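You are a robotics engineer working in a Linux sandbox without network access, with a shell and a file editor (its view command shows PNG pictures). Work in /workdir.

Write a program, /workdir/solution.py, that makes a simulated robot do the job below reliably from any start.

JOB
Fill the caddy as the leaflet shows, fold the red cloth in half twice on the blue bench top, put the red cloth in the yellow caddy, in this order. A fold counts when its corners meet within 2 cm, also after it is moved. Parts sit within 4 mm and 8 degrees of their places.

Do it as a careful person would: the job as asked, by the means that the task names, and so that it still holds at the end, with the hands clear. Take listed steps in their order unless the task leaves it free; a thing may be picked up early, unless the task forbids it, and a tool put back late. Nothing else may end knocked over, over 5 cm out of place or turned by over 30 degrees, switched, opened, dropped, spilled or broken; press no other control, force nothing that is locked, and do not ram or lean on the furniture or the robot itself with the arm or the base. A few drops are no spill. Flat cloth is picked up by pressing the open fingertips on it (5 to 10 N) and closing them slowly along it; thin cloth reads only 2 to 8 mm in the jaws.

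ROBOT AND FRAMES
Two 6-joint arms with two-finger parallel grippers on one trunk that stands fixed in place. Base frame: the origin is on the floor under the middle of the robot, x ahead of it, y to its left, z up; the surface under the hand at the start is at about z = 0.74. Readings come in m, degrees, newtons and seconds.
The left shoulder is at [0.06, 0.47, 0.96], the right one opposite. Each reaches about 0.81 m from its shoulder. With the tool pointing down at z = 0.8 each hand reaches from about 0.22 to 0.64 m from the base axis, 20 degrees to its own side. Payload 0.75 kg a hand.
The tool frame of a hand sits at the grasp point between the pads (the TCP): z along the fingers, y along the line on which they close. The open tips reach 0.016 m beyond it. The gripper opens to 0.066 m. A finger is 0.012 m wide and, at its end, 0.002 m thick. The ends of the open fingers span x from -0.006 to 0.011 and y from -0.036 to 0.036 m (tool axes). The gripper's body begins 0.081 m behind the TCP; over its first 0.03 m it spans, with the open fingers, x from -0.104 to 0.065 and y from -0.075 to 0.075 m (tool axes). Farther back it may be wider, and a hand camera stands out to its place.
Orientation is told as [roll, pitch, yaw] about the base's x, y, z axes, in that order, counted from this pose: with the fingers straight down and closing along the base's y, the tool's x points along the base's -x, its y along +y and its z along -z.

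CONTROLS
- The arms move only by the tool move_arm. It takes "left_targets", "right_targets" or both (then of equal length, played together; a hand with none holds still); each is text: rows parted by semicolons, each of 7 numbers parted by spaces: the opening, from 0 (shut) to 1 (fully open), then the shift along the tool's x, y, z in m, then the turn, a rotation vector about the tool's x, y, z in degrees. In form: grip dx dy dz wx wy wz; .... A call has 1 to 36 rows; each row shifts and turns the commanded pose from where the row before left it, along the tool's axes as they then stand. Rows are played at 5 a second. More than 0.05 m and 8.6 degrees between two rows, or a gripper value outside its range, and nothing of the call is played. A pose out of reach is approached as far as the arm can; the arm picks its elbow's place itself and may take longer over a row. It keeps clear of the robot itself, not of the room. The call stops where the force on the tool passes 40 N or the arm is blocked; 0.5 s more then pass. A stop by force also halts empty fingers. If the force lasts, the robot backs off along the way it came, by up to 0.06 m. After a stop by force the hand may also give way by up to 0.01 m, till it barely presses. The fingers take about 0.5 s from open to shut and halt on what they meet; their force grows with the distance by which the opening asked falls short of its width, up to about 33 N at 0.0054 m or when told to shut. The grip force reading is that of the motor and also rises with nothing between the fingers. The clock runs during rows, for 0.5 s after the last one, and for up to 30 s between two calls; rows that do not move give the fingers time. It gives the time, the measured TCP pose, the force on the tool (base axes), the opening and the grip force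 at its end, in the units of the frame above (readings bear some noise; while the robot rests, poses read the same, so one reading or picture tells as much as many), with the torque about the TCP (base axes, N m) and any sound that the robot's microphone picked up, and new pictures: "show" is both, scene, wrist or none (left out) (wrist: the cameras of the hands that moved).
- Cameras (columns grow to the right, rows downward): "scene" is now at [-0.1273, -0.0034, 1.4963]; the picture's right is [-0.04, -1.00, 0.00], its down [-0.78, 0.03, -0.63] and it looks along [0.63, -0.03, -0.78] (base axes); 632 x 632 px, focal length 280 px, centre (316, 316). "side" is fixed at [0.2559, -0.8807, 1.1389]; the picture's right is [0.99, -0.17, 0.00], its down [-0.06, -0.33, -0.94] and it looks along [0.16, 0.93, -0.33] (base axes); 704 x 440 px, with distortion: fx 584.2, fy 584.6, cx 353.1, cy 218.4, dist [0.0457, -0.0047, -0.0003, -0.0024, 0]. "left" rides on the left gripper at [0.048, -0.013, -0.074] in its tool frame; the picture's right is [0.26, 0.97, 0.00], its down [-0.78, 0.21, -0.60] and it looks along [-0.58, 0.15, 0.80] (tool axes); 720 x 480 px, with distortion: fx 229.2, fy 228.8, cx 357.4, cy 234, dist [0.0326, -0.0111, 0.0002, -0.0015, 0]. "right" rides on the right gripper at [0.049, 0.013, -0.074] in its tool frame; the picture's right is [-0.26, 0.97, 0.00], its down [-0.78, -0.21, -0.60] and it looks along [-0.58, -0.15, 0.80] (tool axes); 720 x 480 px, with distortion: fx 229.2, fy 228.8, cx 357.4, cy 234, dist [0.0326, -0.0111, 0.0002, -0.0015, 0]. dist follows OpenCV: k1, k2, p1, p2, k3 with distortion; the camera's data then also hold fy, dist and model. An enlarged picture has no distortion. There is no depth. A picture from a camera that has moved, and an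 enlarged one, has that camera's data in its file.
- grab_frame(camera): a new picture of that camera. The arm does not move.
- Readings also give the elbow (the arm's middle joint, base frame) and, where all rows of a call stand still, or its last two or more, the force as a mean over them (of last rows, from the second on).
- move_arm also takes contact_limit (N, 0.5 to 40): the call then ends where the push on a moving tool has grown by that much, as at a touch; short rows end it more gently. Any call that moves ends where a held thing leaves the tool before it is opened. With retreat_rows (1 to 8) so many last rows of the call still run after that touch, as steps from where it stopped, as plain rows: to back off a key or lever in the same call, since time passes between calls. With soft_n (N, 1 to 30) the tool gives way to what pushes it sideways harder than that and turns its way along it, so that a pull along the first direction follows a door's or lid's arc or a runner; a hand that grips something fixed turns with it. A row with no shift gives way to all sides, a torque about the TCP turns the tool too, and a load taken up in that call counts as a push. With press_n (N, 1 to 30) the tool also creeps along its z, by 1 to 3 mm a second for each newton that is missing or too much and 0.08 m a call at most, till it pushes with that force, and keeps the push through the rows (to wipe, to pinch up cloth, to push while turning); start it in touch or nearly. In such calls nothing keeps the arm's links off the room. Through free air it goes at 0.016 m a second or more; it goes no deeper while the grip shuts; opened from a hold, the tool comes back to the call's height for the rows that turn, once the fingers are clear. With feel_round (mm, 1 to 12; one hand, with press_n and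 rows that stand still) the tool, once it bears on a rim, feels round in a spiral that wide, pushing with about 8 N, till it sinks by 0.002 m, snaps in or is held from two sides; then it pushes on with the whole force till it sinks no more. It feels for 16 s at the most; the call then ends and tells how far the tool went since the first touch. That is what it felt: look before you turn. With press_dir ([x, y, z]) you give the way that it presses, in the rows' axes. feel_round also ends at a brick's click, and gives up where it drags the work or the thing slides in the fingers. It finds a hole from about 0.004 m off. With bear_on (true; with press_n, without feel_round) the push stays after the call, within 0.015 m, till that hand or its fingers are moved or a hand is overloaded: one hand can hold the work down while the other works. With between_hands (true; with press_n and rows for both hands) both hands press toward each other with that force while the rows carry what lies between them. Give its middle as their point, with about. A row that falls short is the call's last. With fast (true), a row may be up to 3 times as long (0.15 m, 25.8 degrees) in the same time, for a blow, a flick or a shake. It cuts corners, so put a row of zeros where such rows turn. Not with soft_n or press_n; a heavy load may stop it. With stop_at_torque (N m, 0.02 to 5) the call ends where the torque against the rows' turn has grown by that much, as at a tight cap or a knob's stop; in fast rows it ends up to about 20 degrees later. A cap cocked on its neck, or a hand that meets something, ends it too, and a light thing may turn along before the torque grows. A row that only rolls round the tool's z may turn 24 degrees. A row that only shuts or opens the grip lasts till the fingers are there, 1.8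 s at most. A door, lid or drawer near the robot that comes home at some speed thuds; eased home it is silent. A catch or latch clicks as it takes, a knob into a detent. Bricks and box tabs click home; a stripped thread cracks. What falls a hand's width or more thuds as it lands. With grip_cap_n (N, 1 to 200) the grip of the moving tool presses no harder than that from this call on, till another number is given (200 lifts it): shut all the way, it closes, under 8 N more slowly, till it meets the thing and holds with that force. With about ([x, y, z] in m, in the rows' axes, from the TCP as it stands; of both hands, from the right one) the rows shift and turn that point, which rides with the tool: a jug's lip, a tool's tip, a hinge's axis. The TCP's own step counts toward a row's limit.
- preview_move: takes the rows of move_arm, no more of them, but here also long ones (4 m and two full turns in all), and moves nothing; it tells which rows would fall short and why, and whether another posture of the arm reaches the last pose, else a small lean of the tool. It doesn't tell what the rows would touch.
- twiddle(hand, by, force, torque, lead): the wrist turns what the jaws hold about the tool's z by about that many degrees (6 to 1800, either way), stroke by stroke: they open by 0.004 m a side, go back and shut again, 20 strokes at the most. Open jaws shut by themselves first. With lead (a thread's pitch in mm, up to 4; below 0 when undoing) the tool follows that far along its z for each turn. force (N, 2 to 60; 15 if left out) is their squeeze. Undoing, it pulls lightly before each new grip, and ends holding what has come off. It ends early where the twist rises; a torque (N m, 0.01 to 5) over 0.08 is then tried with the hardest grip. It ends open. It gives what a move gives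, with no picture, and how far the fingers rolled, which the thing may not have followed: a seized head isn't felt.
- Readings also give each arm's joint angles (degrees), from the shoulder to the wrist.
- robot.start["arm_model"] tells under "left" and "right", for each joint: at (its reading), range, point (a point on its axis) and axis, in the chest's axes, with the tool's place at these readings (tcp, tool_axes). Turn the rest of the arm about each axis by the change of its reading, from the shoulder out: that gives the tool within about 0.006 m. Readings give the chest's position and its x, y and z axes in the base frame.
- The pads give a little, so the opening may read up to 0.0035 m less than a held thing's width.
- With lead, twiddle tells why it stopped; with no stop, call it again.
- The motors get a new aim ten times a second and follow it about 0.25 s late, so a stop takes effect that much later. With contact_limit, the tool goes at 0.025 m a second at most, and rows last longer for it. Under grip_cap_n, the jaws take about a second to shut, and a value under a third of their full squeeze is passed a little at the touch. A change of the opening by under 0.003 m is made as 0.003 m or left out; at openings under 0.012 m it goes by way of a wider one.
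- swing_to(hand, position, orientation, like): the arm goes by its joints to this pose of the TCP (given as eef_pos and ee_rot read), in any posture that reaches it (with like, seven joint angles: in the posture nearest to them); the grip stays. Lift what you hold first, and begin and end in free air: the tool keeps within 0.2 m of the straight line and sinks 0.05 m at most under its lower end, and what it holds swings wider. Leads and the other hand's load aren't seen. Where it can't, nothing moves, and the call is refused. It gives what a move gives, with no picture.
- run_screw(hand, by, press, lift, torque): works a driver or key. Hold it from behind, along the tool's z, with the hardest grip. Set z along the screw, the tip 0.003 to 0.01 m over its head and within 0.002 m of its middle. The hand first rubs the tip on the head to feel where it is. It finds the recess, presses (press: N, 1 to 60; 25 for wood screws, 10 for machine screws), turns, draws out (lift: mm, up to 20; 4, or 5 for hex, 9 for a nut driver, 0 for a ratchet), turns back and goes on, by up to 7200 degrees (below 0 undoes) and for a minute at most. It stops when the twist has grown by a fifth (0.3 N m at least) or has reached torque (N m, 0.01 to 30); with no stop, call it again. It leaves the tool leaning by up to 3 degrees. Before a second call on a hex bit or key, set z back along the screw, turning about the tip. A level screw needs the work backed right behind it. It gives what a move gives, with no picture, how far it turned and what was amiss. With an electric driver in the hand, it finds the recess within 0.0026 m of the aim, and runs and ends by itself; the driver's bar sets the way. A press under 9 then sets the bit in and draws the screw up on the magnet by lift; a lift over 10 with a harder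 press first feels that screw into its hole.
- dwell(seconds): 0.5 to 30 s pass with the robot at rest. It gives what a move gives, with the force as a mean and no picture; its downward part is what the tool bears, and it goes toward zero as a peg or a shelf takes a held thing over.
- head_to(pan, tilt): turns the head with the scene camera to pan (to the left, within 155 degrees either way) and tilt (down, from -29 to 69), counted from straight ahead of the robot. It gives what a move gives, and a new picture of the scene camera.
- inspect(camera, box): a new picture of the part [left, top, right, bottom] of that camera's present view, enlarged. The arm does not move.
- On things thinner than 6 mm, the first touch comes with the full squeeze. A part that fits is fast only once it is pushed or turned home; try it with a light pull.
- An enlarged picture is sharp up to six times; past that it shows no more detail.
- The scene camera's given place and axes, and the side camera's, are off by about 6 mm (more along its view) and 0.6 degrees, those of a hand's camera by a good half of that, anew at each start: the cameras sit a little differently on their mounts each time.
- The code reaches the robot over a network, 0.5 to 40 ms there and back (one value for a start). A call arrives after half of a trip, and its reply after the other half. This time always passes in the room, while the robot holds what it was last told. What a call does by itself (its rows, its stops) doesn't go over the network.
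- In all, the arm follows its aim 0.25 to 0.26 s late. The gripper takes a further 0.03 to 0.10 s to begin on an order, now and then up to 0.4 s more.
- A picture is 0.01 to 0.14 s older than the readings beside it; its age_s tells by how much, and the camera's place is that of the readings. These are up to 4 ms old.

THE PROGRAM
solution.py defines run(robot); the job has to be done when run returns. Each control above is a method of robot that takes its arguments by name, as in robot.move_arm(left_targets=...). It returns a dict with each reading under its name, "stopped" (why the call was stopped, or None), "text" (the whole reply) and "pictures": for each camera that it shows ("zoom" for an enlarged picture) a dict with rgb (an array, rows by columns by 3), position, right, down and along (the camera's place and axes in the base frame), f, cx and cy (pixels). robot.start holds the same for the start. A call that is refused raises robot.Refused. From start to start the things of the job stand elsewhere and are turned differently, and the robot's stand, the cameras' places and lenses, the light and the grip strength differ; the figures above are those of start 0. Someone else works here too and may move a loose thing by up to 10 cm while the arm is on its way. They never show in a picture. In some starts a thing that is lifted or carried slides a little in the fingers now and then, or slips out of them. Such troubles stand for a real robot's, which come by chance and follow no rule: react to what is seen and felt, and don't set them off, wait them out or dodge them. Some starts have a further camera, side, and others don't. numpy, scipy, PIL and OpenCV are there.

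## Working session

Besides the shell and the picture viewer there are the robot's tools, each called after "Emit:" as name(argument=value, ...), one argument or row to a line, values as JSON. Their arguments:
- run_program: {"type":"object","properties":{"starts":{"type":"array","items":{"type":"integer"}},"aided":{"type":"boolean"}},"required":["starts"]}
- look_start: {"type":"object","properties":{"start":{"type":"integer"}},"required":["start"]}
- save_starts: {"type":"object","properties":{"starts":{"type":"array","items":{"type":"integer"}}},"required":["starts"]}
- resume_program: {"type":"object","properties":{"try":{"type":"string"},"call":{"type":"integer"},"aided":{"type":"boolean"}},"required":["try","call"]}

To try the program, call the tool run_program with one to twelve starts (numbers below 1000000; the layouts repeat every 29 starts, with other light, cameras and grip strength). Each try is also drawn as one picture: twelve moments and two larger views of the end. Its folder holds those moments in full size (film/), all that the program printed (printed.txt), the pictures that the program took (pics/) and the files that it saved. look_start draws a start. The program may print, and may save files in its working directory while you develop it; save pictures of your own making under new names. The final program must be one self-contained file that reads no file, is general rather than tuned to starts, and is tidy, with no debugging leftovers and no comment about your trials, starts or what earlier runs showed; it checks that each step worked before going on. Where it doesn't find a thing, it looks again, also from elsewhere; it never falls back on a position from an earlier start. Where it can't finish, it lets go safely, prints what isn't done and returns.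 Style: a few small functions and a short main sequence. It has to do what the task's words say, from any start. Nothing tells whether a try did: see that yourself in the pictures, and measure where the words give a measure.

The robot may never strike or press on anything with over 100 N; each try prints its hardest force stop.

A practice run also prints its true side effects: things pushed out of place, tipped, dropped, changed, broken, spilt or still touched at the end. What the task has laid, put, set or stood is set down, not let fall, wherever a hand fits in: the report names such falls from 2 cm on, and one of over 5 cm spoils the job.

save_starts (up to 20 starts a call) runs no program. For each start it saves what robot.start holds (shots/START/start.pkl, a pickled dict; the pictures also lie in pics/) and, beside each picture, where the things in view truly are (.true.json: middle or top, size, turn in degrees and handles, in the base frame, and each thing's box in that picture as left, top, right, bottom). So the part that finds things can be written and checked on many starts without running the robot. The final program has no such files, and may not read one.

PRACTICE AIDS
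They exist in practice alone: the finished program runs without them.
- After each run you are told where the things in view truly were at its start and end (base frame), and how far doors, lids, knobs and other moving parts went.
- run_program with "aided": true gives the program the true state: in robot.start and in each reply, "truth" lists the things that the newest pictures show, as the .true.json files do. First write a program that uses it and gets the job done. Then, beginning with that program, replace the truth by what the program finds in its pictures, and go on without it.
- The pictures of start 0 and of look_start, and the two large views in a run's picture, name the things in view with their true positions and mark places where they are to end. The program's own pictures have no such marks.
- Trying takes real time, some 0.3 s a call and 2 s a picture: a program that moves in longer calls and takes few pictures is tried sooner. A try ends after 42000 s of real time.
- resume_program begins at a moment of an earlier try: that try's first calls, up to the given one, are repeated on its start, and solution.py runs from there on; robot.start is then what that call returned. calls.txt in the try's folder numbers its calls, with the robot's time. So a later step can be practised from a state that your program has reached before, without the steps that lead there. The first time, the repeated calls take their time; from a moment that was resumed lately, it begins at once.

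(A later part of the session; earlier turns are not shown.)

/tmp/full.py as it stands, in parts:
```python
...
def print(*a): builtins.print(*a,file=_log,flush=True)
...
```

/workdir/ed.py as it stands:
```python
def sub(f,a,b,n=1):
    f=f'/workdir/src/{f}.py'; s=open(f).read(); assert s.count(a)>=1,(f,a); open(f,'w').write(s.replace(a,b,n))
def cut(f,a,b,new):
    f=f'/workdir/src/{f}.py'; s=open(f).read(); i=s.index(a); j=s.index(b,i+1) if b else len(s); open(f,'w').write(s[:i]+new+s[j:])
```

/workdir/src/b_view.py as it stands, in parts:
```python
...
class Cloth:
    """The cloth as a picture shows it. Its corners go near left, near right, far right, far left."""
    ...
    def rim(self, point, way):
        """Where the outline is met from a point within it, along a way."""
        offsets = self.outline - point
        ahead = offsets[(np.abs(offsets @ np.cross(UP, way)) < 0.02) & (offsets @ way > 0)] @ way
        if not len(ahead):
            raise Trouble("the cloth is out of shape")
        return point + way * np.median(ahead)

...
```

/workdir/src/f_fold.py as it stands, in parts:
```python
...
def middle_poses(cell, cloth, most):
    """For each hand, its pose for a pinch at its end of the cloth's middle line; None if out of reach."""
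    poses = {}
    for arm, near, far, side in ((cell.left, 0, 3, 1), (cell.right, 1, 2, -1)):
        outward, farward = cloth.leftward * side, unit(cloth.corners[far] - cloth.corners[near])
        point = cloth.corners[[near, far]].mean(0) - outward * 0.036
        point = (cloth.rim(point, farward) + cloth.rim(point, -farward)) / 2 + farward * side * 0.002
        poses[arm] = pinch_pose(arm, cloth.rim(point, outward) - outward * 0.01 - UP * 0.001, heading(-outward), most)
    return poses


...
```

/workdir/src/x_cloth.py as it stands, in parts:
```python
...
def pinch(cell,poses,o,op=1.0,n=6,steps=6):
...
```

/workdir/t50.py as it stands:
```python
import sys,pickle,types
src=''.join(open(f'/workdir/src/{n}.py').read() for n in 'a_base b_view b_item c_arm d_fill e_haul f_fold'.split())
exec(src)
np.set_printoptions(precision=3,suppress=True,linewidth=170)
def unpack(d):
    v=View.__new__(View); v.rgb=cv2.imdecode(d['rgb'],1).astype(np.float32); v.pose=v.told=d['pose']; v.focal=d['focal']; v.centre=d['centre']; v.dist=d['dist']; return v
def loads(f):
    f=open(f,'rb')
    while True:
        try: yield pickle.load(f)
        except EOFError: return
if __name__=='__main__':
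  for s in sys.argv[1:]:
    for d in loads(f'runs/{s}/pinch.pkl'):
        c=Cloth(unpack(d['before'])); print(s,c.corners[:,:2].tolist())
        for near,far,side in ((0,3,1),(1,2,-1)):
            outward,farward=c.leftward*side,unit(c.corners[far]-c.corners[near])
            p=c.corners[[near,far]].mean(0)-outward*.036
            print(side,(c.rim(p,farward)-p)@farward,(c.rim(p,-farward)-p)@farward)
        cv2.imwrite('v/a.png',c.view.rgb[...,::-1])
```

Emit:
run_program(
  starts=[5,7,19,26,20,6,12,14,21,2],
  aided=true,
)

```text
start 5: the program ran to its end; ended at 96 s after 79 calls; force stops 0; side effects: none; picture: runs/106_start5/film.png
truly, at the start (base frame, m): red capped bottle middle [0.425, -0.064, 0.782], turned -15.0 degrees; green capped bottle middle [0.255, -0.274, 0.782], turned 129.0 degrees; blue capped bottle middle [0.324, -0.402, 0.782], turned 24.0 degrees; purple capped bottle middle [0.341, -0.031, 0.782], turned 10.0 degrees; small spirit bottle middle [0.258, -0.141, 0.785], turned -146.0 degrees; thermometer case middle [0.545, -0.059, 0.807], turned -55.0 degrees; black labelling marker middle [0.518, -0.02, 0.807], turned -55.0 degrees; red cloth middle [0.401, 0.272, 0.741], its own corners [[0.262, 0.482, 0.741], [0.234, 0.1, 0.742], [0.531, 0.069, 0.741], [0.559, 0.45, 0.741]], 100% lying open; blue bench top top [0.56, 0.105, 0.74], turned -90.0 degrees; yellow caddy top [0.507, -0.285, 0.745], turned 81.0 degrees; yellow caddy middle [0.511, -0.257, 0.757], turned 81.0 degrees; pen stand middle [0.531, -0.039, 0.755], turned -55.0 degrees
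truly, at the end (base frame, m): red capped bottle middle [0.425, -0.064, 0.782], turned -15.0 degrees; green capped bottle middle [0.255, -0.274, 0.782], turned 129.0 degrees; blue capped bottle middle [0.324, -0.402, 0.782], turned 24.0 degrees; purple capped bottle middle [0.369, -0.067, 0.758], turned 34.0 degrees; small spirit bottle middle [0.258, -0.141, 0.785], turned -146.0 degrees; thermometer case middle [0.545, -0.059, 0.807], turned -55.0 degrees; black labelling marker middle [0.518, -0.02, 0.807], turned -55.0 degrees; red cloth middle [0.402, 0.192, 0.742], its own corners [[0.463, 0.394, 0.741], [0.475, 0.012, 0.741], [0.474, 0.002, 0.742], [0.466, 0.38, 0.743]], 53% lying open; blue bench top top [0.56, 0.105, 0.74], turned -90.0 degrees; yellow caddy top [0.507, -0.285, 0.745], turned 81.0 degrees; blue cool pack middle [0.31, -0.905, 0.748], turned -6.0 degrees

start 7: the program ran to its end; ended at 77 s after 65 calls; force stops 0; side effects: none; picture: runs/106_start7/film.png
truly, at the start (base frame, m): red capped bottle middle [0.364, -0.163, 0.782], turned 6.0 degrees; green capped bottle middle [0.26, -0.416, 0.782], turned 12.0 degrees; blue capped bottle middle [0.33, -0.567, 0.782], turned -50.0 degrees; purple capped bottle middle [0.254, -0.259, 0.782], turned 51.0 degrees; small spirit bottle middle [0.254, -0.187, 0.785], turned 55.0 degrees; thermometer case middle [0.611, -0.166, 0.807], turned -107.0 degrees; black labelling marker middle [0.625, -0.12, 0.807], turned -107.0 degrees; red cloth middle [0.384, 0.06, 0.741], its own corners [[0.226, 0.256, 0.741], [0.234, -0.127, 0.742], [0.533, -0.13, 0.741], [0.525, 0.252, 0.741]], 100% lying open; blue bench top top [0.56, -0.045, 0.74], turned -90.0 degrees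; yellow caddy top [0.455, -0.322, 0.745], turned -90.0 degrees; yellow caddy middle [0.455, -0.35, 0.757], turned -90.0 degrees; pen stand middle [0.618, -0.143, 0.755], turned -107.0 degrees
truly, at the end (base frame, m): red capped bottle middle [0.379, -0.173, 0.782], turned 6.0 degrees; green capped bottle middle [0.26, -0.416, 0.782], turned 12.0 degrees; blue capped bottle middle [0.33, -0.567, 0.782], turned -50.0 degrees; purple capped bottle middle [0.254, -0.259, 0.782], turned 51.0 degrees; small spirit bottle middle [0.254, -0.187, 0.785], turned 55.0 degrees; thermometer case middle [0.611, -0.166, 0.807], turned -107.0 degrees; black labelling marker middle [0.625, -0.12, 0.807], turned -107.0 degrees; red cloth middle [0.393, 0.194, 0.742], its own corners [[0.46, 0.393, 0.741], [0.457, 0.011, 0.741], [0.46, 0.0, 0.742], [0.465, 0.382, 0.742]], 54% lying open; blue bench top top [0.56, -0.045, 0.74], turned -90.0 degrees; yellow caddy top [0.455, -0.322, 0.745], turned -90.0 degrees

start 19: the program ran to its end; ended at 80 s after 65 calls; force stops 0; side effects: none; picture: runs/106_start19/film.png
truly, at the start (base frame, m): red capped bottle middle [0.289, -0.35, 0.782], turned 92.0 degrees; green capped bottle middle [0.371, -0.133, 0.782], turned 115.0 degrees; blue capped bottle middle [0.24, -0.276, 0.782], turned -91.0 degrees; purple capped bottle middle [0.265, -0.432, 0.782], turned -9.0 degrees; small spirit bottle middle [0.232, -0.227, 0.785], turned -100.0 degrees; thermometer case middle [0.604, -0.099, 0.807], turned -100.0 degrees; black labelling marker middle [0.612, -0.052, 0.807], turned -100.0 degrees; red cloth middle [0.418, 0.088, 0.741], its own corners [[0.254, 0.279, 0.741], [0.274, -0.103, 0.742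], [0.573, -0.097, 0.741], [0.553, 0.285, 0.741]], 100% lying open; blue bench top top [0.56, 0.005, 0.74], turned -90.0 degrees; yellow caddy top [0.509, -0.32, 0.745], turned -172.0 degrees; yellow caddy middle [0.481, -0.324, 0.757], turned -172.0 degrees; pen stand middle [0.608, -0.076, 0.755], turned -100.0 degrees; leaflet middle [0.769, 0.062, 0.873], turned -94.0 degrees
truly, at the end (base frame, m): red capped bottle middle [0.289, -0.35, 0.782], turned 92.0 degrees; green capped bottle middle [0.373, -0.151, 0.782], turned 116.0 degrees; blue capped bottle middle [0.24, -0.276, 0.782], turned -91.0 degrees; purple capped bottle middle [0.265, -0.432, 0.782], turned -9.0 degrees; small spirit bottle middle [0.232, -0.227, 0.785], turned -100.0 degrees; thermometer case middle [0.604, -0.099, 0.807], turned -100.0 degrees; black labelling marker middle [0.612, -0.052, 0.807], turned -100.0 degrees; red cloth middle [0.407, 0.2, 0.742], its own corners [[0.472, 0.4, 0.741], [0.473, 0.018, 0.741], [0.472, 0.005, 0.741], [0.48, 0.387, 0.742]], 53% lying open; blue bench top top [0.56, 0.005, 0.74], turned -90.0 degrees; yellow caddy top [0.509, -0.32, 0.745], turned -172.0 degrees

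start 26: the program ran to its end; ended at 95 s after 81 calls; force stops 0; side effects: none; picture: runs/106_start26/film.png
truly, at the start (base frame, m): red capped bottle middle [0.277, -0.309, 0.782], turned 68.0 degrees; green capped bottle middle [0.304, -0.063, 0.782], turned 6.0 degrees; blue capped bottle middle [0.363, -0.399, 0.782], turned 19.0 degrees; purple capped bottle middle [0.257, -0.128, 0.782], turned -160.0 degrees; small spirit bottle middle [0.481, -0.031, 0.785], turned 89.0 degrees; thermometer case middle [0.607, -0.023, 0.807], turned -87.0 degrees; black labelling marker middle [0.605, 0.024, 0.807], turned -87.0 degrees; red cloth middle [0.414, 0.266, 0.741], its own corners [[0.259, 0.464, 0.741], [0.261, 0.082, 0.742], [0.56, 0.074, 0.741], [0.558, 0.456, 0.741]], 100% lying open; blue bench top top [0.56, 0.105, 0.74], turned -90.0 degrees; yellow caddy top [0.445, -0.22, 0.745], turned 0.0 degrees; yellow caddy middle [0.473, -0.22, 0.757], turned 0.0 degrees; pen stand middle [0.606, 0.001, 0.755], turned -87.0 degrees
truly, at the end (base frame, m): red capped bottle middle [0.277, -0.309, 0.782], turned 68.0 degrees; green capped bottle middle [0.303, -0.059, 0.782], turned -10.0 degrees; blue capped bottle middle [0.363, -0.399, 0.782], turned 19.0 degrees; purple capped bottle middle [0.257, -0.128, 0.782], turned -160.0 degrees; small spirit bottle middle [0.481, -0.031, 0.785], turned 89.0 degrees; thermometer case middle [0.607, -0.023, 0.807], turned -87.0 degrees; black labelling marker middle [0.605, 0.024, 0.807], turned -87.0 degrees; red cloth middle [0.402, 0.212, 0.742], its own corners [[0.471, 0.41, 0.741], [0.464, 0.028, 0.741], [0.467, 0.019, 0.742], [0.472, 0.399, 0.743]], 53% lying open; blue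 bench top top [0.56, 0.105, 0.74], turned -90.0 degrees; yellow caddy top [0.445, -0.22, 0.745], turned 0.0 degrees; blue cool pack middle [0.31, -0.905, 0.748], turned -6.0 degrees

start 20: the program ran to its end; ended at 82 s after 65 calls; force stops 0; side effects: none; picture: runs/106_start20/film.png
truly, at the start (base frame, m): red capped bottle middle [0.25, -0.37, 0.782], turned -162.0 degrees; green capped bottle middle [0.357, -0.086, 0.782], turned -113.0 degrees; blue capped bottle middle [0.317, -0.362, 0.782], turned -67.0 degrees; purple capped bottle middle [0.346, -0.226, 0.782], turned -123.0 degrees; small spirit bottle middle [0.342, -0.148, 0.785], turned -35.0 degrees; thermometer case middle [0.61, -0.069, 0.807], turned -84.0 degrees; black labelling marker middle [0.606, -0.021, 0.807], turned -84.0 degrees; red cloth middle [0.397, 0.171, 0.741], its own corners [[0.242, 0.369, 0.741], [0.245, -0.014, 0.742], [0.543, -0.021, 0.741], [0.541, 0.361, 0.741]], 100% lying open; blue bench top top [0.56, 0.055, 0.74], turned -90.0 degrees; yellow caddy top [0.567, -0.257, 0.745], turned 178.0 degrees; yellow caddy middle [0.539, -0.256, 0.757], turned 178.0 degrees; pen stand middle [0.608, -0.045, 0.755], turned -84.0 degrees
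truly, at the end (base frame, m): red capped bottle middle [0.25, -0.37, 0.782], turned -162.0 degrees; green capped bottle middle [0.357, -0.086, 0.782], turned -113.0 degrees; blue capped bottle middle [0.317, -0.362, 0.782], turned -67.0 degrees; purple capped bottle middle [0.346, -0.226, 0.782], turned -123.0 degrees; small spirit bottle middle [0.342, -0.148, 0.785], turned -35.0 degrees; thermometer case middle [0.61, -0.069, 0.807], turned -84.0 degrees; black labelling marker middle [0.606, -0.021, 0.807], turned -84.0 degrees; red cloth middle [0.402, 0.19, 0.742], its own corners [[0.467, 0.39, 0.741], [0.466, 0.008, 0.741], [0.47, -0.004, 0.742], [0.472, 0.377, 0.743]], 53% lying open; blue bench top top [0.56, 0.055, 0.74], turned -90.0 degrees; yellow caddy top [0.567, -0.257, 0.745], turned 178.0 degrees

start 6: the program ran to its end; ended at 81 s after 67 calls; force stops 0; side effects: none; picture: runs/106_start6/film.png
truly, at the start (base frame, m): red capped bottle middle [0.347, -0.332, 0.782], turned 48.0 degrees; green capped bottle middle [0.399, -0.254, 0.782], turned -22.0 degrees; blue capped bottle middle [0.354, -0.482, 0.782], turned -89.0 degrees; purple capped bottle middle [0.318, -0.593, 0.782], turned -29.0 degrees; small spirit bottle middle [0.311, -0.209, 0.785], turned -120.0 degrees; thermometer case middle [0.661, -0.174, 0.807], turned -106.0 degrees; black labelling marker middle [0.674, -0.128, 0.807], turned -106.0 degrees; red cloth middle [0.455, 0.02, 0.741], its own corners [[0.285, 0.205, 0.741], [0.318, -0.176, 0.742], [0.616, -0.159, 0.741], [0.583, 0.221, 0.741]], 100% lying open; blue bench top top [0.61, -0.095, 0.74], turned -90.0 degrees; yellow caddy top [0.574, -0.518, 0.745], turned 119.0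 degrees; yellow caddy middle [0.56, -0.494, 0.757], turned 119.0 degrees; pen stand middle [0.667, -0.151, 0.755], turned -106.0 degrees
truly, at the end (base frame, m): red capped bottle middle [0.347, -0.332, 0.782], turned 48.0 degrees; green capped bottle middle [0.399, -0.254, 0.782], turned -22.0 degrees; blue capped bottle middle [0.354, -0.482, 0.782], turned -89.0 degrees; purple capped bottle middle [0.318, -0.593, 0.782], turned -29.0 degrees; small spirit bottle middle [0.311, -0.209, 0.785], turned -120.0 degrees; thermometer case middle [0.661, -0.174, 0.807], turned -106.0 degrees; black labelling marker middle [0.674, -0.128, 0.807], turned -106.0 degrees; red cloth middle [0.42, 0.183, 0.743], its own corners [[0.49, 0.382, 0.741], [0.479, -0.001, 0.741], [0.485, -0.011, 0.742], [0.492, 0.37, 0.742]], 53% lying open; blue bench top top [0.61, -0.095, 0.74], turned -90.0 degrees; yellow caddy top [0.574, -0.518, 0.745], turned 119.0 degrees

start 12: the program ran to its end; ended at 78 s after 68 calls; force stops 0; side effects: none; picture: runs/106_start12/film.png
truly, at the start (base frame, m): red capped bottle middle [0.269, -0.446, 0.782], turned -63.0 degrees; green capped bottle middle [0.274, -0.356, 0.782], turned -107.0 degrees; blue capped bottle middle [0.263, -0.554, 0.782], turned -49.0 degrees; purple capped bottle middle [0.42, -0.227, 0.782], turned 9.0 degrees; small spirit bottle middle [0.35, -0.222, 0.785], turned 122.0 degrees; thermometer case middle [0.643, -0.229, 0.807], turned -94.0 degrees; black labelling marker middle [0.646, -0.181, 0.807], turned -94.0 degrees; red cloth middle [0.415, 0.072, 0.741], its own corners [[0.259, 0.269, 0.741], [0.263, -0.113, 0.742], [0.562, -0.119, 0.741], [0.558, 0.263, 0.741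]], 100% lying open; blue bench top top [0.56, -0.095, 0.74], turned -90.0 degrees; yellow caddy top [0.467, -0.477, 0.745], turned 75.0 degrees; yellow caddy middle [0.474, -0.45, 0.757], turned 75.0 degrees; leaflet middle [0.682, 0.089, 0.873], turned -89.0 degrees; pen stand middle [0.645, -0.205, 0.755], turned -94.0 degrees
truly, at the end (base frame, m): red capped bottle middle [0.269, -0.446, 0.782], turned -63.0 degrees; green capped bottle middle [0.274, -0.356, 0.782], turned -107.0 degrees; blue capped bottle middle [0.263, -0.554, 0.782], turned -49.0 degrees; purple capped bottle middle [0.42, -0.227, 0.782], turned 9.0 degrees; small spirit bottle middle [0.35, -0.222, 0.785], turned 122.0 degrees; thermometer case middle [0.643, -0.229, 0.807], turned -94.0 degrees; black labelling marker middle [0.646, -0.181, 0.807], turned -94.0 degrees; red cloth middle [0.403, 0.184, 0.742], its own corners [[0.47, 0.384, 0.741], [0.469, 0.001, 0.741], [0.472, -0.008, 0.742], [0.47, 0.372, 0.743]], 52% lying open; blue bench top top [0.56, -0.095, 0.74], turned -90.0 degrees; yellow caddy top [0.467, -0.477, 0.745], turned 75.0 degrees; yellow caddy middle [0.474, -0.45, 0.757], turned 75.0 degrees

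start 14: the program ran to its end; ended at 81 s after 69 calls; force stops 0; side effects: none; picture: runs/106_start14/film.png
truly, at the start (base frame, m): red capped bottle middle [0.285, -0.339, 0.782], turned -99.0 degrees; green capped bottle middle [0.22, -0.378, 0.782], turned 176.0 degrees; blue capped bottle middle [0.285, -0.238, 0.782], turned -159.0 degrees; purple capped bottle middle [0.408, -0.484, 0.782], turned 85.0 degrees; small spirit bottle middle [0.252, -0.16, 0.785], turned 67.0 degrees; thermometer case middle [0.606, -0.09, 0.807], turned -92.0 degrees; black labelling marker middle [0.608, -0.042, 0.807], turned -92.0 degrees; red cloth middle [0.387, 0.146, 0.741], its own corners [[0.242, 0.352, 0.741], [0.225, -0.031, 0.742], [0.523, -0.053, 0.741], [0.54, 0.328, 0.741]], 100% lying open; blue bench top top [0.56, 0.005, 0.74], turned -90.0 degrees; yellow caddy top [0.455, -0.272, 0.745], turned -90.0 degrees; yellow caddy middle [0.455, -0.3, 0.757], turned -90.0 degrees; pen stand middle [0.607, -0.066, 0.755], turned -92.0 degrees
truly, at the end (base frame, m): red capped bottle middle [0.285, -0.339, 0.782], turned -99.0 degrees; green capped bottle middle [0.22, -0.378, 0.782], turned 176.0 degrees; blue capped bottle middle [0.285, -0.238, 0.782], turned -159.0 degrees; purple capped bottle middle [0.408, -0.484, 0.782], turned 85.0 degrees; small spirit bottle middle [0.252, -0.16, 0.785], turned 67.0 degrees; thermometer case middle [0.606, -0.09, 0.807], turned -92.0 degrees; black labelling marker middle [0.608, -0.042, 0.807], turned -92.0 degrees; red cloth middle [0.395, 0.194, 0.742], its own corners [[0.462, 0.394, 0.741], [0.464, 0.013, 0.741], [0.462, 0.001, 0.741], [0.464, 0.382, 0.743]], 54% lying open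; blue bench top top [0.56, 0.005, 0.74], turned -90.0 degrees; yellow caddy top [0.455, -0.272, 0.745], turned -90.0 degrees

start 21: the program ran to its end; ended at 84 s after 71 calls; force stops 0; side effects: none; picture: runs/106_start21/film.png
truly, at the start (base frame, m): red capped bottle middle [0.276, -0.443, 0.782], turned 178.0 degrees; green capped bottle middle [0.284, -0.244, 0.782], turned 101.0 degrees; blue capped bottle middle [0.326, -0.587, 0.782], turned 141.0 degrees; purple capped bottle middle [0.334, -0.172, 0.782], turned 89.0 degrees; small spirit bottle middle [0.439, -0.173, 0.785], turned -179.0 degrees; thermometer case middle [0.614, -0.236, 0.807], turned -87.0 degrees; black labelling marker middle [0.612, -0.188, 0.807], turned -87.0 degrees; red cloth middle [0.377, 0.079, 0.741], its own corners [[0.209, 0.266, 0.741], [0.237, -0.115, 0.742], [0.536, -0.102, 0.741], [0.508, 0.278, 0.741]], 100% lying open; blue bench top top [0.56, -0.045, 0.74], turned -90.0 degrees; yellow caddy top [0.447, -0.434, 0.745], turned 91.0 degrees; yellow caddy middle [0.447, -0.406, 0.757], turned 91.0 degrees; pen stand middle [0.613, -0.212, 0.755], turned -87.0 degrees
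truly, at the end (base frame, m): red capped bottle middle [0.276, -0.443, 0.782], turned 178.0 degrees; green capped bottle middle [0.284, -0.244, 0.782], turned 101.0 degrees; blue capped bottle middle [0.326, -0.587, 0.782], turned 141.0 degrees; purple capped bottle middle [0.334, -0.172, 0.782], turned 89.0 degrees; small spirit bottle middle [0.439, -0.173, 0.785], turned -179.0 degrees; thermometer case middle [0.614, -0.236, 0.807], turned -87.0 degrees; black labelling marker middle [0.612, -0.188, 0.807], turned -87.0 degrees; red cloth middle [0.394, 0.19, 0.742], its own corners [[0.468, 0.383, 0.741], [0.464, 0.002, 0.741], [0.468, 0.008, 0.742], [0.441, 0.389, 0.741]], 53% lying open; blue bench top top [0.56, -0.045, 0.74], turned -90.0 degrees; yellow caddy top [0.447, -0.434, 0.745], turned 91.0 degrees

start 2: the program ran to its end; ended at 81 s after 67 calls; force stops 0; side effects: none; picture: runs/106_start2/film.png
truly, at the start (base frame, m): red capped bottle middle [0.282, -0.304, 0.782], turned -56.0 degrees; green capped bottle middle [0.397, -0.052, 0.782], turned 5.0 degrees; blue capped bottle middle [0.316, -0.368, 0.782], turned 23.0 degrees; purple capped bottle middle [0.464, -0.014, 0.782], turned 4.0 degrees; small spirit bottle middle [0.246, -0.028, 0.785], turned -48.0 degrees; thermometer case middle [0.563, -0.085, 0.807], turned -83.0 degrees; black labelling marker middle [0.558, -0.037, 0.807], turned -83.0 degrees; red cloth middle [0.399, 0.239, 0.741], its own corners [[0.241, 0.434, 0.741], [0.25, 0.052, 0.742], [0.549, 0.05, 0.741], [0.539, 0.432, 0.741]], 100% lying open; blue bench top top [0.56, 0.105, 0.74], turned -90.0 degrees; yellow caddy top [0.516, -0.311, 0.745], turned 104.0 degrees;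 yellow caddy middle [0.509, -0.284, 0.757], turned 104.0 degrees; pen stand middle [0.561, -0.061, 0.755], turned -83.0 degrees; leaflet middle [0.725, 0.28, 0.873], turned -100.0 degrees
truly, at the end (base frame, m): red capped bottle middle [0.282, -0.304, 0.782], turned -56.0 degrees; green capped bottle middle [0.397, -0.052, 0.782], turned 5.0 degrees; blue capped bottle middle [0.316, -0.368, 0.782], turned 23.0 degrees; purple capped bottle middle [0.464, -0.014, 0.782], turned 4.0 degrees; small spirit bottle middle [0.246, -0.028, 0.785], turned -47.0 degrees; thermometer case middle [0.563, -0.085, 0.807], turned -83.0 degrees; black labelling marker middle [0.558, -0.037, 0.807], turned -83.0 degrees; red cloth middle [0.406, 0.205, 0.742], its own corners [[0.472, 0.405, 0.741], [0.471, 0.023, 0.741], [0.473, 0.01, 0.742], [0.476, 0.392, 0.742]], 53% lying open; blue bench top top [0.56, 0.105, 0.74], turned -90.0 degrees; yellow caddy top [0.516, -0.311, 0.745], turned 104.0 degrees; blue cool pack middle [0.31, -0.905, 0.748], turned -6.0 degrees
```

```bash
cd /workdir && for d in runs/106_*; do echo "== $d"; grep -E "^(Q|L down|drawn)" $d/log.txt | cut -c1-170; grep "^C see" $d/log.txt | tail -1 | grep -o "pairs.*"; done
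```

```text
== runs/106_start12
Q | t6 -1 [25, 20] =-6 g22 | t6 -2 [22, 17] =-8 g22
drawn [24, 19]
L down left [129, 16, -9] [130, 4, -7] right [129, -3, -11] [132, -12, -10] pairs 12 10 bend [0.25, 0.71]
pairs 12 10 0.759 0.52 
== runs/106_start14
Q | t6 11 [27, 14] =-1 g23 | t6 3 [19, 20] =4 g20
drawn [26, 16]
L down left [127, 14, -7] [128, 1, -5] right [128, -3, -9] [126, -15, -9] pairs 13 12 bend [0.24, 0.7]
pairs 12 12 0.759 0.54 
== runs/106_start19
Q | t6 11 [21, 20] =10 g109 | t6 -7 [16, 29] =7 g23
drawn [20, 13]
L down left [130, 19, -9] [137, 6, -8] right [128, -1, -7] [128, -14, -7] pairs 15 13 bend [0.25, 0.71]
pairs 15 13 0.759 0.53 
== runs/106_start2
Q | t6 4 [27, 17] =-6 g22 | t16 -1 [18, 21] =3 g22
drawn [25, 16]
L down left [128, 24, -8] [133, 10, -7] right [125, 2, -10] [127, -10, -9] pairs 14 12 bend [0.25, 0.51]
pairs 14 13 0.759 0.53 
== runs/106_start20
Q | t6 -3 [21, 19] =-5 g20 | t6 -10 [17, 22] =-4 g20
drawn [20, 14]
L down left [127, 21, -8] [131, 9, -7] right [128, 2, -7] [131, -10, -6] pairs 13 12 bend [0.25, 0.7]
pairs 14 13 0.759 0.53 
== runs/106_start21
Q | t6 18 [28, 31] =21 g19 | t6 -6 [15, 23] =3 g22
drawn [25, 12]
L down left [129, 12, -10] [102, 18, -10] right [119, -9, -10] [124, -2, -9] pairs 28 9 bend [0.24, 0.71]
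pairs 28 7 0.759 0.53 
== runs/106_start26
Q | t6 8 [27, 19] =0 g22 | t14 -5 [15, 21] =1 g25
drawn [26, 15]
L down left [127, 19, -8] [129, 8, -6] right [116, -3, -11] [118, -13, -10] pairs 11 10 bend [0.23, 0.61]
pairs 11 10 0.759 0.53 
== runs/106_start5
Q | t6 18 [25, 16] =9 g20 | t10 0 [17, 19] =2 g24
drawn [27, 18]
L down left [121, 22, -9] [124, 8, -7] right [130, -2, -11] [129, -12, -10] pairs 14 10 bend [0.24, 0.66]
pairs 14 10 0.759 0.53 
== runs/106_start6
Q | t6 9 [24, 19] =4 g20 | t6 -6 [14, 26] =6 g22
drawn [22, 13]
L down left [125, 19, -10] [128, 7, -9] right [119, -5, -9] [126, -15, -8] pairs 12 12 bend [0.27, 0.72]
pairs 12 12 0.759 0.53 
== runs/106_start7
Q | t6 6 [28, 17] =-5 g22 | t6 -7 [16, 27] =3 g24
drawn [26, 16]
L down left [130, 14, -6] [135, 3, -5] right [123, -3, -11] [126, -14, -10] pairs 12 11 bend [0.23, 0.71]
pairs 12 11 0.758 0.54 
```

```bash
cd /workdir && cat > t51.py <<'E'
from t50 import *
ims=[]
for s in sys.argv[1:]:
    for d in loads(f'runs/{s}/pinch.pkl'):
        ims.append(cv2.resize(cv2.imdecode(d['after']['rgb'],1)[...,::-1],(480,480)))
cv2.imwrite('v/a.png',np.vstack([np.hstack(ims[:3]),np.hstack(ims[3:6])]))
E
python3 t51.py 106_start21 106_start5 106_start2 106_start6 106_start26 106_start14
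```

```text
(no output)
```

View /workdir/v/a.png

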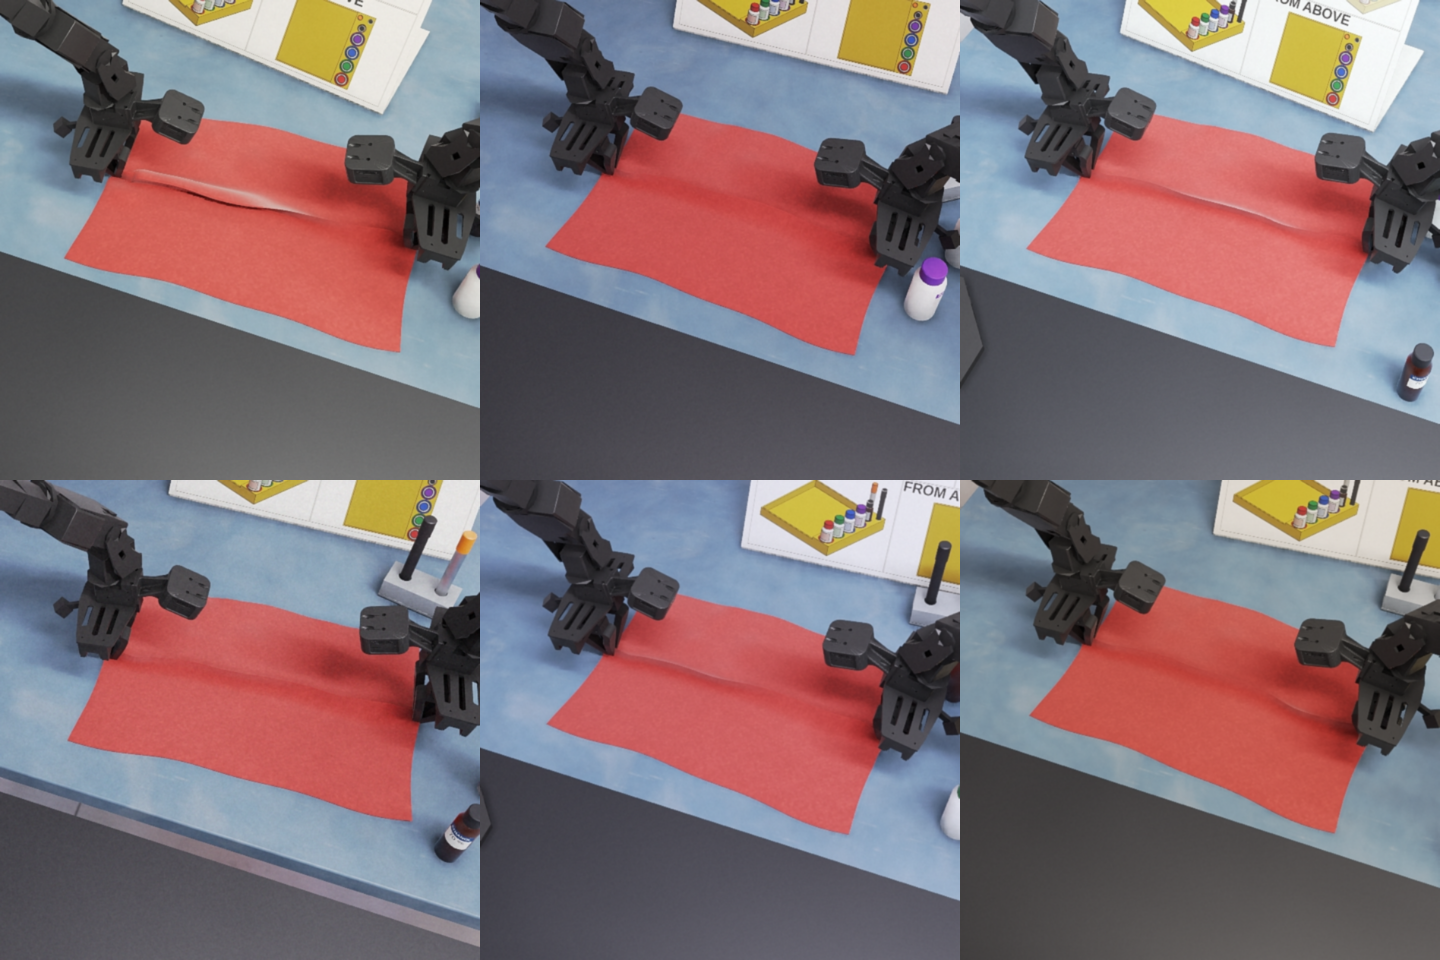

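```bash
cd /workdir && cat > t52.py <<'E'
from t50 import *
import glob
rows=[]
for f in sorted(glob.glob('runs/10*/pinch.pkl')+glob.glob('runs/09[5-9]*/pinch.pkl')):
    for d in loads(f):
        try:
            a,b=Cloth(unpack(d['before'])),Cloth(unpack(d['after']))
        except Exception as e: continue
        D=(d['A']-d['C'])*1e3; tot=299-d['C'].sum(1)*1e3
        for j,side in enumerate((1,-1)):
            out=[]
            for off in (0.05,0.07,0.09):
                p=a.middle+a.leftward*side*off
                try: out+= [(a.rim(p,w)-b.rim(p,w))@w*1e3 for w in (-a.ahead,a.ahead)]
                except Trouble: out+=[np.nan]*2
            rows.append((f.split('/')[1],side,*D[j],tot[j],(d['C'][j,0]-d['C'][j,1])*1e3,*out))
pickle.dump(rows,open('t52.pkl','wb'))
R=np.array([r[1:] for r in rows],float)
for side in (1,-1):
    m=R[:,0]==side; good=m&(R[:,3]<49)&(R[:,3]>34)&(abs(R[:,4])<14); print(side,m.sum(),good.sum())
    for k in range(3):
        t=R[:,5+2*k]+R[:,6+2*k]; print(' good',np.nanpercentile(t[good],[0,5,50,95,99,100]).round(),'near',np.nanpercentile(R[good,5+2*k],[0,50,100]).round(),'far',np.nanpercentile(R[good,6+2*k],[0,50,100]).round())
    for r,x in zip(rows,R):
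        if x[0]==side and not ((34<x[3]<49) and abs(x[4])<14) and not r[0].startswith('105'): print(r[0],x[1:5].round().astype(int),x[5:].round())
E
python3 t52.py 2>&1 | cut -c1-140 | head -90
```

```text
1 98 79
 good [21. 30. 38. 43. 44. 45.] near [ 8. 18. 28.] far [ 7. 21. 27.]
 good [24. 31. 39. 43. 54. 56.] near [10. 18. 29.] far [ 8. 21. 39.]
 good [25. 32. 43. 66. 78. 80.] near [11. 19. 29.] far [ 8. 23. 63.]
099_start14 [ 36  15  54 -13] [16. 14. 19. 12. 23. 35.]
100_start14 [ 43   9  55 -21] [26. 17. 28. 19. 31. 45.]
101_start43 [18 24 45 14] [17. 19. 17. 21. 18. 45.]
103_start13 [34 17 61 -5] [28.  8. 30.  7. 31.  7.]
103_start13 [17 15 50 -4] [16. 21. 15. 21. 15. 19.]
103_start13 [13 23 50  0] [13. 16. 13. 16. 13. 18.]
106_start21 [28 31 60 21] [21. 24. 21. 24. 23. 31.]
-1 98 72
 good [28. 33. 38. 47. 53. 54.] near [ 9. 16. 21.] far [16. 22. 36.]
 good [33. 34. 43. 72. 76. 77.] near [ 9. 16. 20.] far [18. 28. 61.]
 good [35. 39. 67. 91. 94. 95.] near [ 8. 16. 20.] far [21. 53. 80.]
097_start123 [12 40 54 10] [11. 28. 10. 32. 10. 58.]
097_start123 [ 22   9  47 -39] [20. 13. 20. 26. 21. 50.]
097_start123 [11 35 56  3] [ 5. 27.  5. 30.  5. 51.]
101_start23 [ 18  23  42 -18] [14. 22. 14. 43. 15. 66.]
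103_start13 [ 32  39  76 -10] [24. 27. 24. 34. 25. 54.]
103_start13 [ 34  11  55 -36] [26.  9. 26. 18. 27. 40.]
103_start13 [ 31  32  73 -11] [18. 22. 19. 28. 21. 46.]
103_start13 [ 17  -3  57 -59] [17. 36. 17. 56. 17. 72.]
103_start13 [18  5 51  8] [13.  9. 13. 17. 13. 32.]
103_start19 [17 43 60  7] [12. 26. 11. 31. 11. 51.]
103_start20 [17 34 55 -2] [18. 34. 18. 58. 18. 72.]
103_start26 [ 31  39  76 -10] [22. 38. 22. 61. 22. 76.]
103_start5 [ 39  27  70 -27] [20. 23. 22. 50. 24. 73.]
103_start5 [ 13  -4  68 -53] [13. 45. 12. 39. 11. 21.]
103_start5 [ 40 -16  92 -87] [21. 42. 22. 42. 23. 98.]
103_start5 [ 19  18  66 -20] [13. 21. 14. 25. 15. 47.]
103_start5 [16 23 60 19] [11. 20. 11. 21. 12. 35.]
103_start8 [ 39  38  82 -24] [22. 28. 23. 42. 26. 62.]
103_start8 [ 32  39  80 -20] [21. 25. 22. 42. 24. 63.]
103_start8 [27 48 85 -5] [16. 34. 17. 56. 18. 68.]
103_start8 [ 34   5  53 -51] [19.  9. 21. 11. 23. 33.]
103_start8 [ 31   7  54 -50] [17. -0. 18.  6. 20. 30.]
103_start8 [ 22  19  70 -49] [ 9. 12.  9. 10.  9.  7.]
```

```bash
cd /workdir && export PYTHONPATH=/workdir && python3 - <<'E'
from ed import *
sub('f_fold',"/ 2 + farward * side * 0.002","/ 2 - farward * side * 0.001")
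E
cat lg2.sh; ./lg2.sh runs/103_start20 'SAVE fold ' 190 | head -70
```

```text
#!/bin/bash
# lg2.sh run_dir [from-regex] [width]
sed -n "/${2:-.}/,\$p" /workdir/runs/$1/log.txt | grep -vE "^calib|^over|^sight|^  seen|^slid|^felt|^  low|^cand|^ +[~^]+$|^F edge|^FIRM" | sed 's/array//; s/  */ /g; s/, /,/g; s/\],\[/ /g; s/[][]//g' | uniq | cut -c1-${3:-150}sed: can't read /workdir/runs/runs/103_start20/log.txt: No such file or directory
```

```bash
cd /workdir && ./lg2.sh 103_start20 'SAVE fold ' 190 | head -70; ls runs/103_start20/pics | tail -40 | tr '\n' ' '; cat pk.py mp.py
```

```text
SAVE fold 505.4
haul 1.01 20 -0.043 0.122 0.029 -180. 0.  0.458 -0.271 72
wall r t 516.4  0.582 -0.378 0.767 -1.3 -0.1 -2.3 0. -0. -0.3 F 1.0,1.4,6.1 gap 0.0037 31.9
hauled r t 528.9  0.326 -0.277 0.772 -3.5 -2.4 3.3 -0.5 0.1 3.  F -9.8,-4.7,-1.2 gap 0.0082 32.6
caddy  0.446 -0.234 93.0 off plan -12. 37. 20. seen  0. -1. 1. -1,0,0,0 0,-1,0,0 1,0,0,0 1,-2,0,0 0,1,0,0 0,0,0,0 2,0,0,0
haul 0.47 18 -0.037 0.122 0.029 0. 0.  0.4 -0.16 0
wall r t 546.8  0.327 -0.283 0.767 -0.4 -3.4 -1.9 -0. 0.1 0.4 F -0.7,0.6,5.4 gap 0.0037 31.8
hauled r t 558.2  0.367 -0.042 0.769  4.7 -4.1 -0.2 -0.7 -0.8 1.4 F 14.8,13.9,-7.0 gap 0.0075 31.7
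caddy  0.445 -0.145 17.0 off plan 45. 15. 17. seen  2. -1. 0. -1,0,0,0 -1,-1,0,0 -1,-1,0,0 -2,-2,0,0 0,-1,0,0 0,0,0,0 -1,0,0,0
haul 0.06 5 -0.083 -0.122 0.029 0. 0.  0.4 -0.16 0
wall r t 576.2  0.403 -0.286 0.767 -1.3 0.3 -1.7 -0.4 -0.1 0.2 F 3.7,1.3,5.9 gap 0.0037 31.9
hauled r t 579.2  0.318 -0.281 0.769 0.5 1.5 0.4 0.4 0.2 0.9 F 9.6,7.4,-9.7 gap 0.0037 32.2
caddy  0.398 -0.158 1.0 off plan -2. 2. 1. seen -1. -1. 1. 0,-2,0,0 -1,-2,0,0 0,-2,0,0 -1,-2,0,0 1,-2,0,0 2,-1,0,0 1,-2,0,0
fingers left 1.0  3. -1.7 -1.5 0.4 0.1 -0.2
C see 600.7 444,329,9 rel 1,7,-8 -2,-2,-8 0,4,-4 S 11 pairs 6 9 0.774 0.28 
SAVE turned 617.8
C see 618.8 339,520,8 rel 2,-5,-7 4,3,-7 3,-3,-2 S 9 pairs 5 8 0.768 0.27 
brink 0.6831
off l t 637.5 0.367 0.705 0.742 -1.4 -5. 2.2 -0.1 -0.1 0.2 F -4.6,-6.8,-0.4 gap 0.0 24.8
C see 643.1 339,520,8 rel 2,-5,-7 4,3,-7 3,-3,-2 S 9 pairs 5 8 0.768 0.27 
edge  -12.8 -194.3 6.  0.191
C see 658.4 344,711,2 rel 2,-8,-13 4,0,-13 3,-2,-1 S 15 pairs 4 8 0.769 0.26 
edge -7.6 -1.6 1.5 0.191
align -4,0,0
under l t 666.5 0.379 0.688 0.743  0.2 -0.5 0.1 0.1 0.2 0.  F -5.9,-7.0,7.6 gap 0.0656 0.1
shut l t 670.0 0.368 0.701 0.761  1.9 0.4 1.8 -0.5 -0.5 0.  F -1.8,-5.1,-0.8 gap 0.0048 20.7
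F shut 4,-9,51 4,-11,47 24,-17,25 22,-13,29 d -19,5 S 34 0.0048
 tool 9,-5,-54 1,0,-22 -1,0,-28 11,-3,-51 0.0048 20.7
C hang 674.2 453,579,287 rel 12,2,-32 11,5,-27 -4,2,-6 S 34 pairs 7 6 1.027 0.12 
 tool 5,-12,-55 -3,-3,-23 -5,-3,-28 7,-6,-51 0.0044 19.6
C over 682.1 394,-178,245 rel 23,-17,-19 21,-12,-17 -1,-2,-7 S 34 pairs 7 6 0.985 0.13 ('inF',113,-126 225,-114 102,-118 47,-180 191,-209)
laid l t 686.9  0.324 -0.084 0.779  2.6 -2. 5.7 -0.9 -0.4 -0.4 F 6.6,-16.0,-4.8 gap 0.0046 20.0
C laid 686.9 299,-83,73 rel 16,0,-30 15,3,-24 -4,2,-7 S 34 pairs 8 7 0.813 0.23 ('inF',17,-20 144,-147 131,5 6,-19 0,-160)
C in 694.1 278,-59,20 rel 14,13,-8 10,14,-1 1,0,-2 S 21 pairs 2 8 0.78 0.25 ('inF',-4,10 145,-150 130,11 0,17 1,-161)
C see 695.4 278,-59,20 rel 14,13,-8 10,14,-1 1,0,-2 S 21 pairs 2 8 0.78 0.25 
C bay 695.4 278,-59,20 rel 14,13,-8 10,14,-1 1,0,-2 S 21 pairs 2 8 0.78 0.25 ('inF',-81,109 68,-50 53,110 -77,116 -77,-62)
SAVE laid 696.3
haul 1.06 15 -0.037 0.122 0.029 0. 0.  0.485 -0.312 90
wall r t 713.8  0.353 -0.038 0.766 -2.8 0.1 -3.4 -0.2 0.2 0.5 F 2.1,3.4,5.7 gap 0.0049 32.4
hauled r t 723.3  0.363 -0.351 0.772  0.5 -1.9 2.6 -0.5 0.9 -2.7 F -10.0,-3.9,-2.0 gap 0.006 32.3
caddy  0.489 -0.334 80.0 off plan  4. -23. -10. seen  1. -0. 0. 1,-1,0,0 -1,1,0,0 -1,0,0,0 -1,1,0,0 0,0,0,0 0,0,0,0 0,0,0,0
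haul 0.24 17 -0.083 0.122 0.029 -180. 0.  0.545 -0.254 178
wall r t 740.5  0.355 -0.397 0.768 -0.5 -2. -1.3 -0.1 0.2 -0.1 F 0.2,2.0,6.0 gap 0.0037 32.0
hauled r t 751.4  0.62 -0.38 0.769 -3.2 -0.6 -0.4 0.2 0.6 -2.4 F -20.6,-3.3,-0.6 gap 0.0061 32.3
caddy  0.573 -0.24  163.0 off plan  28. 14. -15. seen -1. 0. 1. 0,1,0,0 -1,0,0,0 0,0,0,0 0,0,0,0 0,2,0,0 0,1,0,0 0,2,0,0
haul 0.17 8 -0.043 0.122 0.029 -180. 0.  0.545 -0.254 178
wall r t 773.0  0.577 -0.367 0.767 -1.3 2. -2.2 0.2 -0.1 -0.3 F -0.8,-0.5,5.1 gap 0.0049 31.4
hauled r t 777.8  0.584 -0.383 0.772  0.9 -5.9 2.6 -0.5 0.4 -1.2 F -16.0,-4.5,-1.1 gap 0.0051 32.3
caddy  0.553 -0.263 175.0 off plan  8. -9. -3. seen -0. 0. 0. 1,-1,0,0 0,-1,0,0 -1,0,0,0 -1,-1,0,0 0,0,0,0 0,0,0,0 1,0,0,0
SAVE put_away 786.7
seated purple 1. (( 0.9,-0.6,0.5),55,0)
seated blue 1. ((-0.1,-0.8,0.5),-60,0)
seated green 1. ((-1.2,0.1,0.5),31,0)
seated red 1. ((-1.2,-1.1,0.5),52,0)
seated spirit 1. ((-0.2,0.5,0.5),-38,0)
seated thermometer 1. ((0.7,0.1,0.5),12,0)
seated marker 1. (( 0.9,0.1,-0.5),12,0)
C see 790.0 661,-370,19 rel -17,-20,-6 -15,-21,3 -2,-1,-1 S 27 pairs 2 9 0.782 0.25 
C bay 790.0 661,-370,19 rel -17,-20,-6 -15,-21,3 -2,-1,-1 S 27 pairs 2 9 0.782 0.25 ('inF',-81,110 -75,121 -68,-62 77,-41 50,113)
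Traceback (most recent call last):
 File "solution.py",line 1830,in run
 step(cell)
 File "solution.py",line 1816,in check
 raise Trouble(f"not seen in the caddy: {','.join(missing)}")
<run_path>.Trouble: not seen in the caddy: cloth

Stopped,because not seen in the caddy: cloth. Not done: check it all.
649_scene.json 649_scene.png 650_zoom.json 650_zoom.png 653_right.json 653_right.png 663_scene.json 663_scene.png 664_zoom.json 664_zoom.png 667_right.json 667_right.png 677_scene.json 677_scene.png 678_zoom.json 678_zoom.png 681_right.json 681_right.png 690_scene.json 690_scene.png 691_zoom.json 691_zoom.png 693_zoom.json 693_zoom.png 694_zoom.json 694_zoom.png 695_zoom.json 695_zoom.png 696_zoom.json 696_zoom.png 697_zoom.json 697_zoom.png 698_zoom.json 698_zoom.png 699_zoom.json 699_zoom.png 700_scene.json 700_scene.png 701_zoom.json 701_zoom.png # pk.py RUN tagregex [nth] -> list picture files taken at the time of the log line "C <tag> t"
import sys,re,glob,os
run,rx=sys.argv[1:3]; nth=int(sys.argv[3]) if len(sys.argv)>3 else 0
for d in sorted(glob.glob(f'runs/{run}_start*')):
    L=open(d+'/log.txt').read().split('\n'); 
    a,b=rx.split('>') if '>' in rx else ('',rx)
    i=next((i for i,l in enumerate(L) if re.match(a,l)),None)
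    if i is None: continue
    ts=[float(l.split()[2]) for l in L[i:] if re.match(b,l)]
    if len(ts)<=max(nth,-nth-1): continue
    calls=[l.split() for l in open(d+'/calls.txt') if l[0].isdigit()]
    shots=[c for c in calls if c[3] in('inspect','grab_frame','head_to')]
    pics=sorted((f for f in glob.glob(d+'/pics/*.png') if '/000_' not in f),key=lambda f:int(os.path.basename(f).split('_')[0]))
    k=[j for j,c in enumerate(shots) if abs(float(c[1])-ts[nth])<.11]
    if k and len(pics)==len(shots): print(pics[k[-1]],end=' ')
    else: print('mismatch',d,len(pics),len(shots),file=sys.stderr)
# mp.py cols size file...
import sys,cv2,numpy as np
cols,sz=int(sys.argv[1]),int(sys.argv[2]); ims=[]
for f in sys.argv[3:]:
    im=cv2.imread(f); k=sz/im.shape[1]; im=cv2.resize(im,None,fx=k,fy=k,interpolation=cv2.INTER_AREA)
    t=f.split('/')[1][9:]+':'+f.split('/')[-1][:-4]
    cv2.putText(im,t,(3,14),0,0.45,(0,0,0),3); cv2.putText(im,t,(3,14),0,0.45,(0,255,255),1); ims.append(im)
rows=[ims[i:i+cols] for i in range(0,len(ims),cols)]
W=np.zeros((sum(max(i.shape[0] for i in r) for r in rows),cols*sz,3),np.uint8); y=0
for r in rows:
    for j,im in enumerate(r): W[y:y+im.shape[0],j*sz:j*sz+im.shape[1]]=im
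    y+=max(i.shape[0] for i in r)
cv2.imwrite('v/a.png',W)
```

```bash
cd /workdir && grep -nE "^[0-9]+ +(6[4-9][0-9])\." runs/103_start20/calls.txt | cut -c1-60 | awk '{print $1,$2,$4}' | tr '\n' ';' | cut -c1-1500; echo; ls runs/103_start20/pics/*.png | sed 's/.*\///' | awk -F_ '$1>=590 && $1<=652' | tr '\n' ' '
```

```text
564:564 640.4 move_arm;565:565 642.1 swing_to;566:566 643.1 head_to;567:567 643.2 inspect;568:568 645.0 swing_to;569:569 645.7 move_arm;570:570 645.8 grab_frame;571:571 647.2 move_arm;572:572 648.5 move_arm;573:573 649.9 move_arm;574:574 653.0 move_arm;575:575 654.0 move_arm;576:576 655.1 move_arm;577:577 657.3 swing_to;578:578 658.4 head_to;579:579 658.4 inspect;580:580 660.1 swing_to;581:581 661.3 move_arm;582:582 662.2 move_arm;583:583 662.3 inspect;584:584 663.4 move_arm;585:585 665.2 move_arm;586:586 666.5 move_arm;587:587 668.7 move_arm;588:588 670.0 move_arm;589:589 670.0 inspect;590:590 674.2 move_arm;591:591 674.3 inspect;592:592 675.5 head_to;593:593 675.6 inspect;594:594 682.1 move_arm;595:595 682.1 inspect;596:596 686.9 move_arm;597:597 686.9 inspect;598:598 688.1 move_arm;599:599 691.3 move_arm;600:600 694.1 swing_to;601:601 694.1 inspect;602:602 695.4 head_to;603:603 695.5 inspect;604:604 696.3 swing_to;605:605 697.2 move_arm;606:606 698.1 move_arm;607:607 699.4 head_to;608:608 699.5 inspect;

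608_scene.png 609_zoom.png 612_left.png 620_scene.png 621_zoom.png 625_zoom.png 631_zoom.png 633_zoom.png 634_scene.png 635_zoom.png 637_zoom.png 639_zoom.png 643_zoom.png 644_scene.png 645_zoom.png 649_scene.png 650_zoom.png 
```

```bash
cd /workdir/runs/103_start20/pics && cd /workdir && python3 mp.py 4 400 runs/103_start20/pics/{609_zoom,621_zoom,625_zoom,631_zoom,633_zoom,637_zoom,639_zoom,701_zoom}.png
```

```text
(no output)
```

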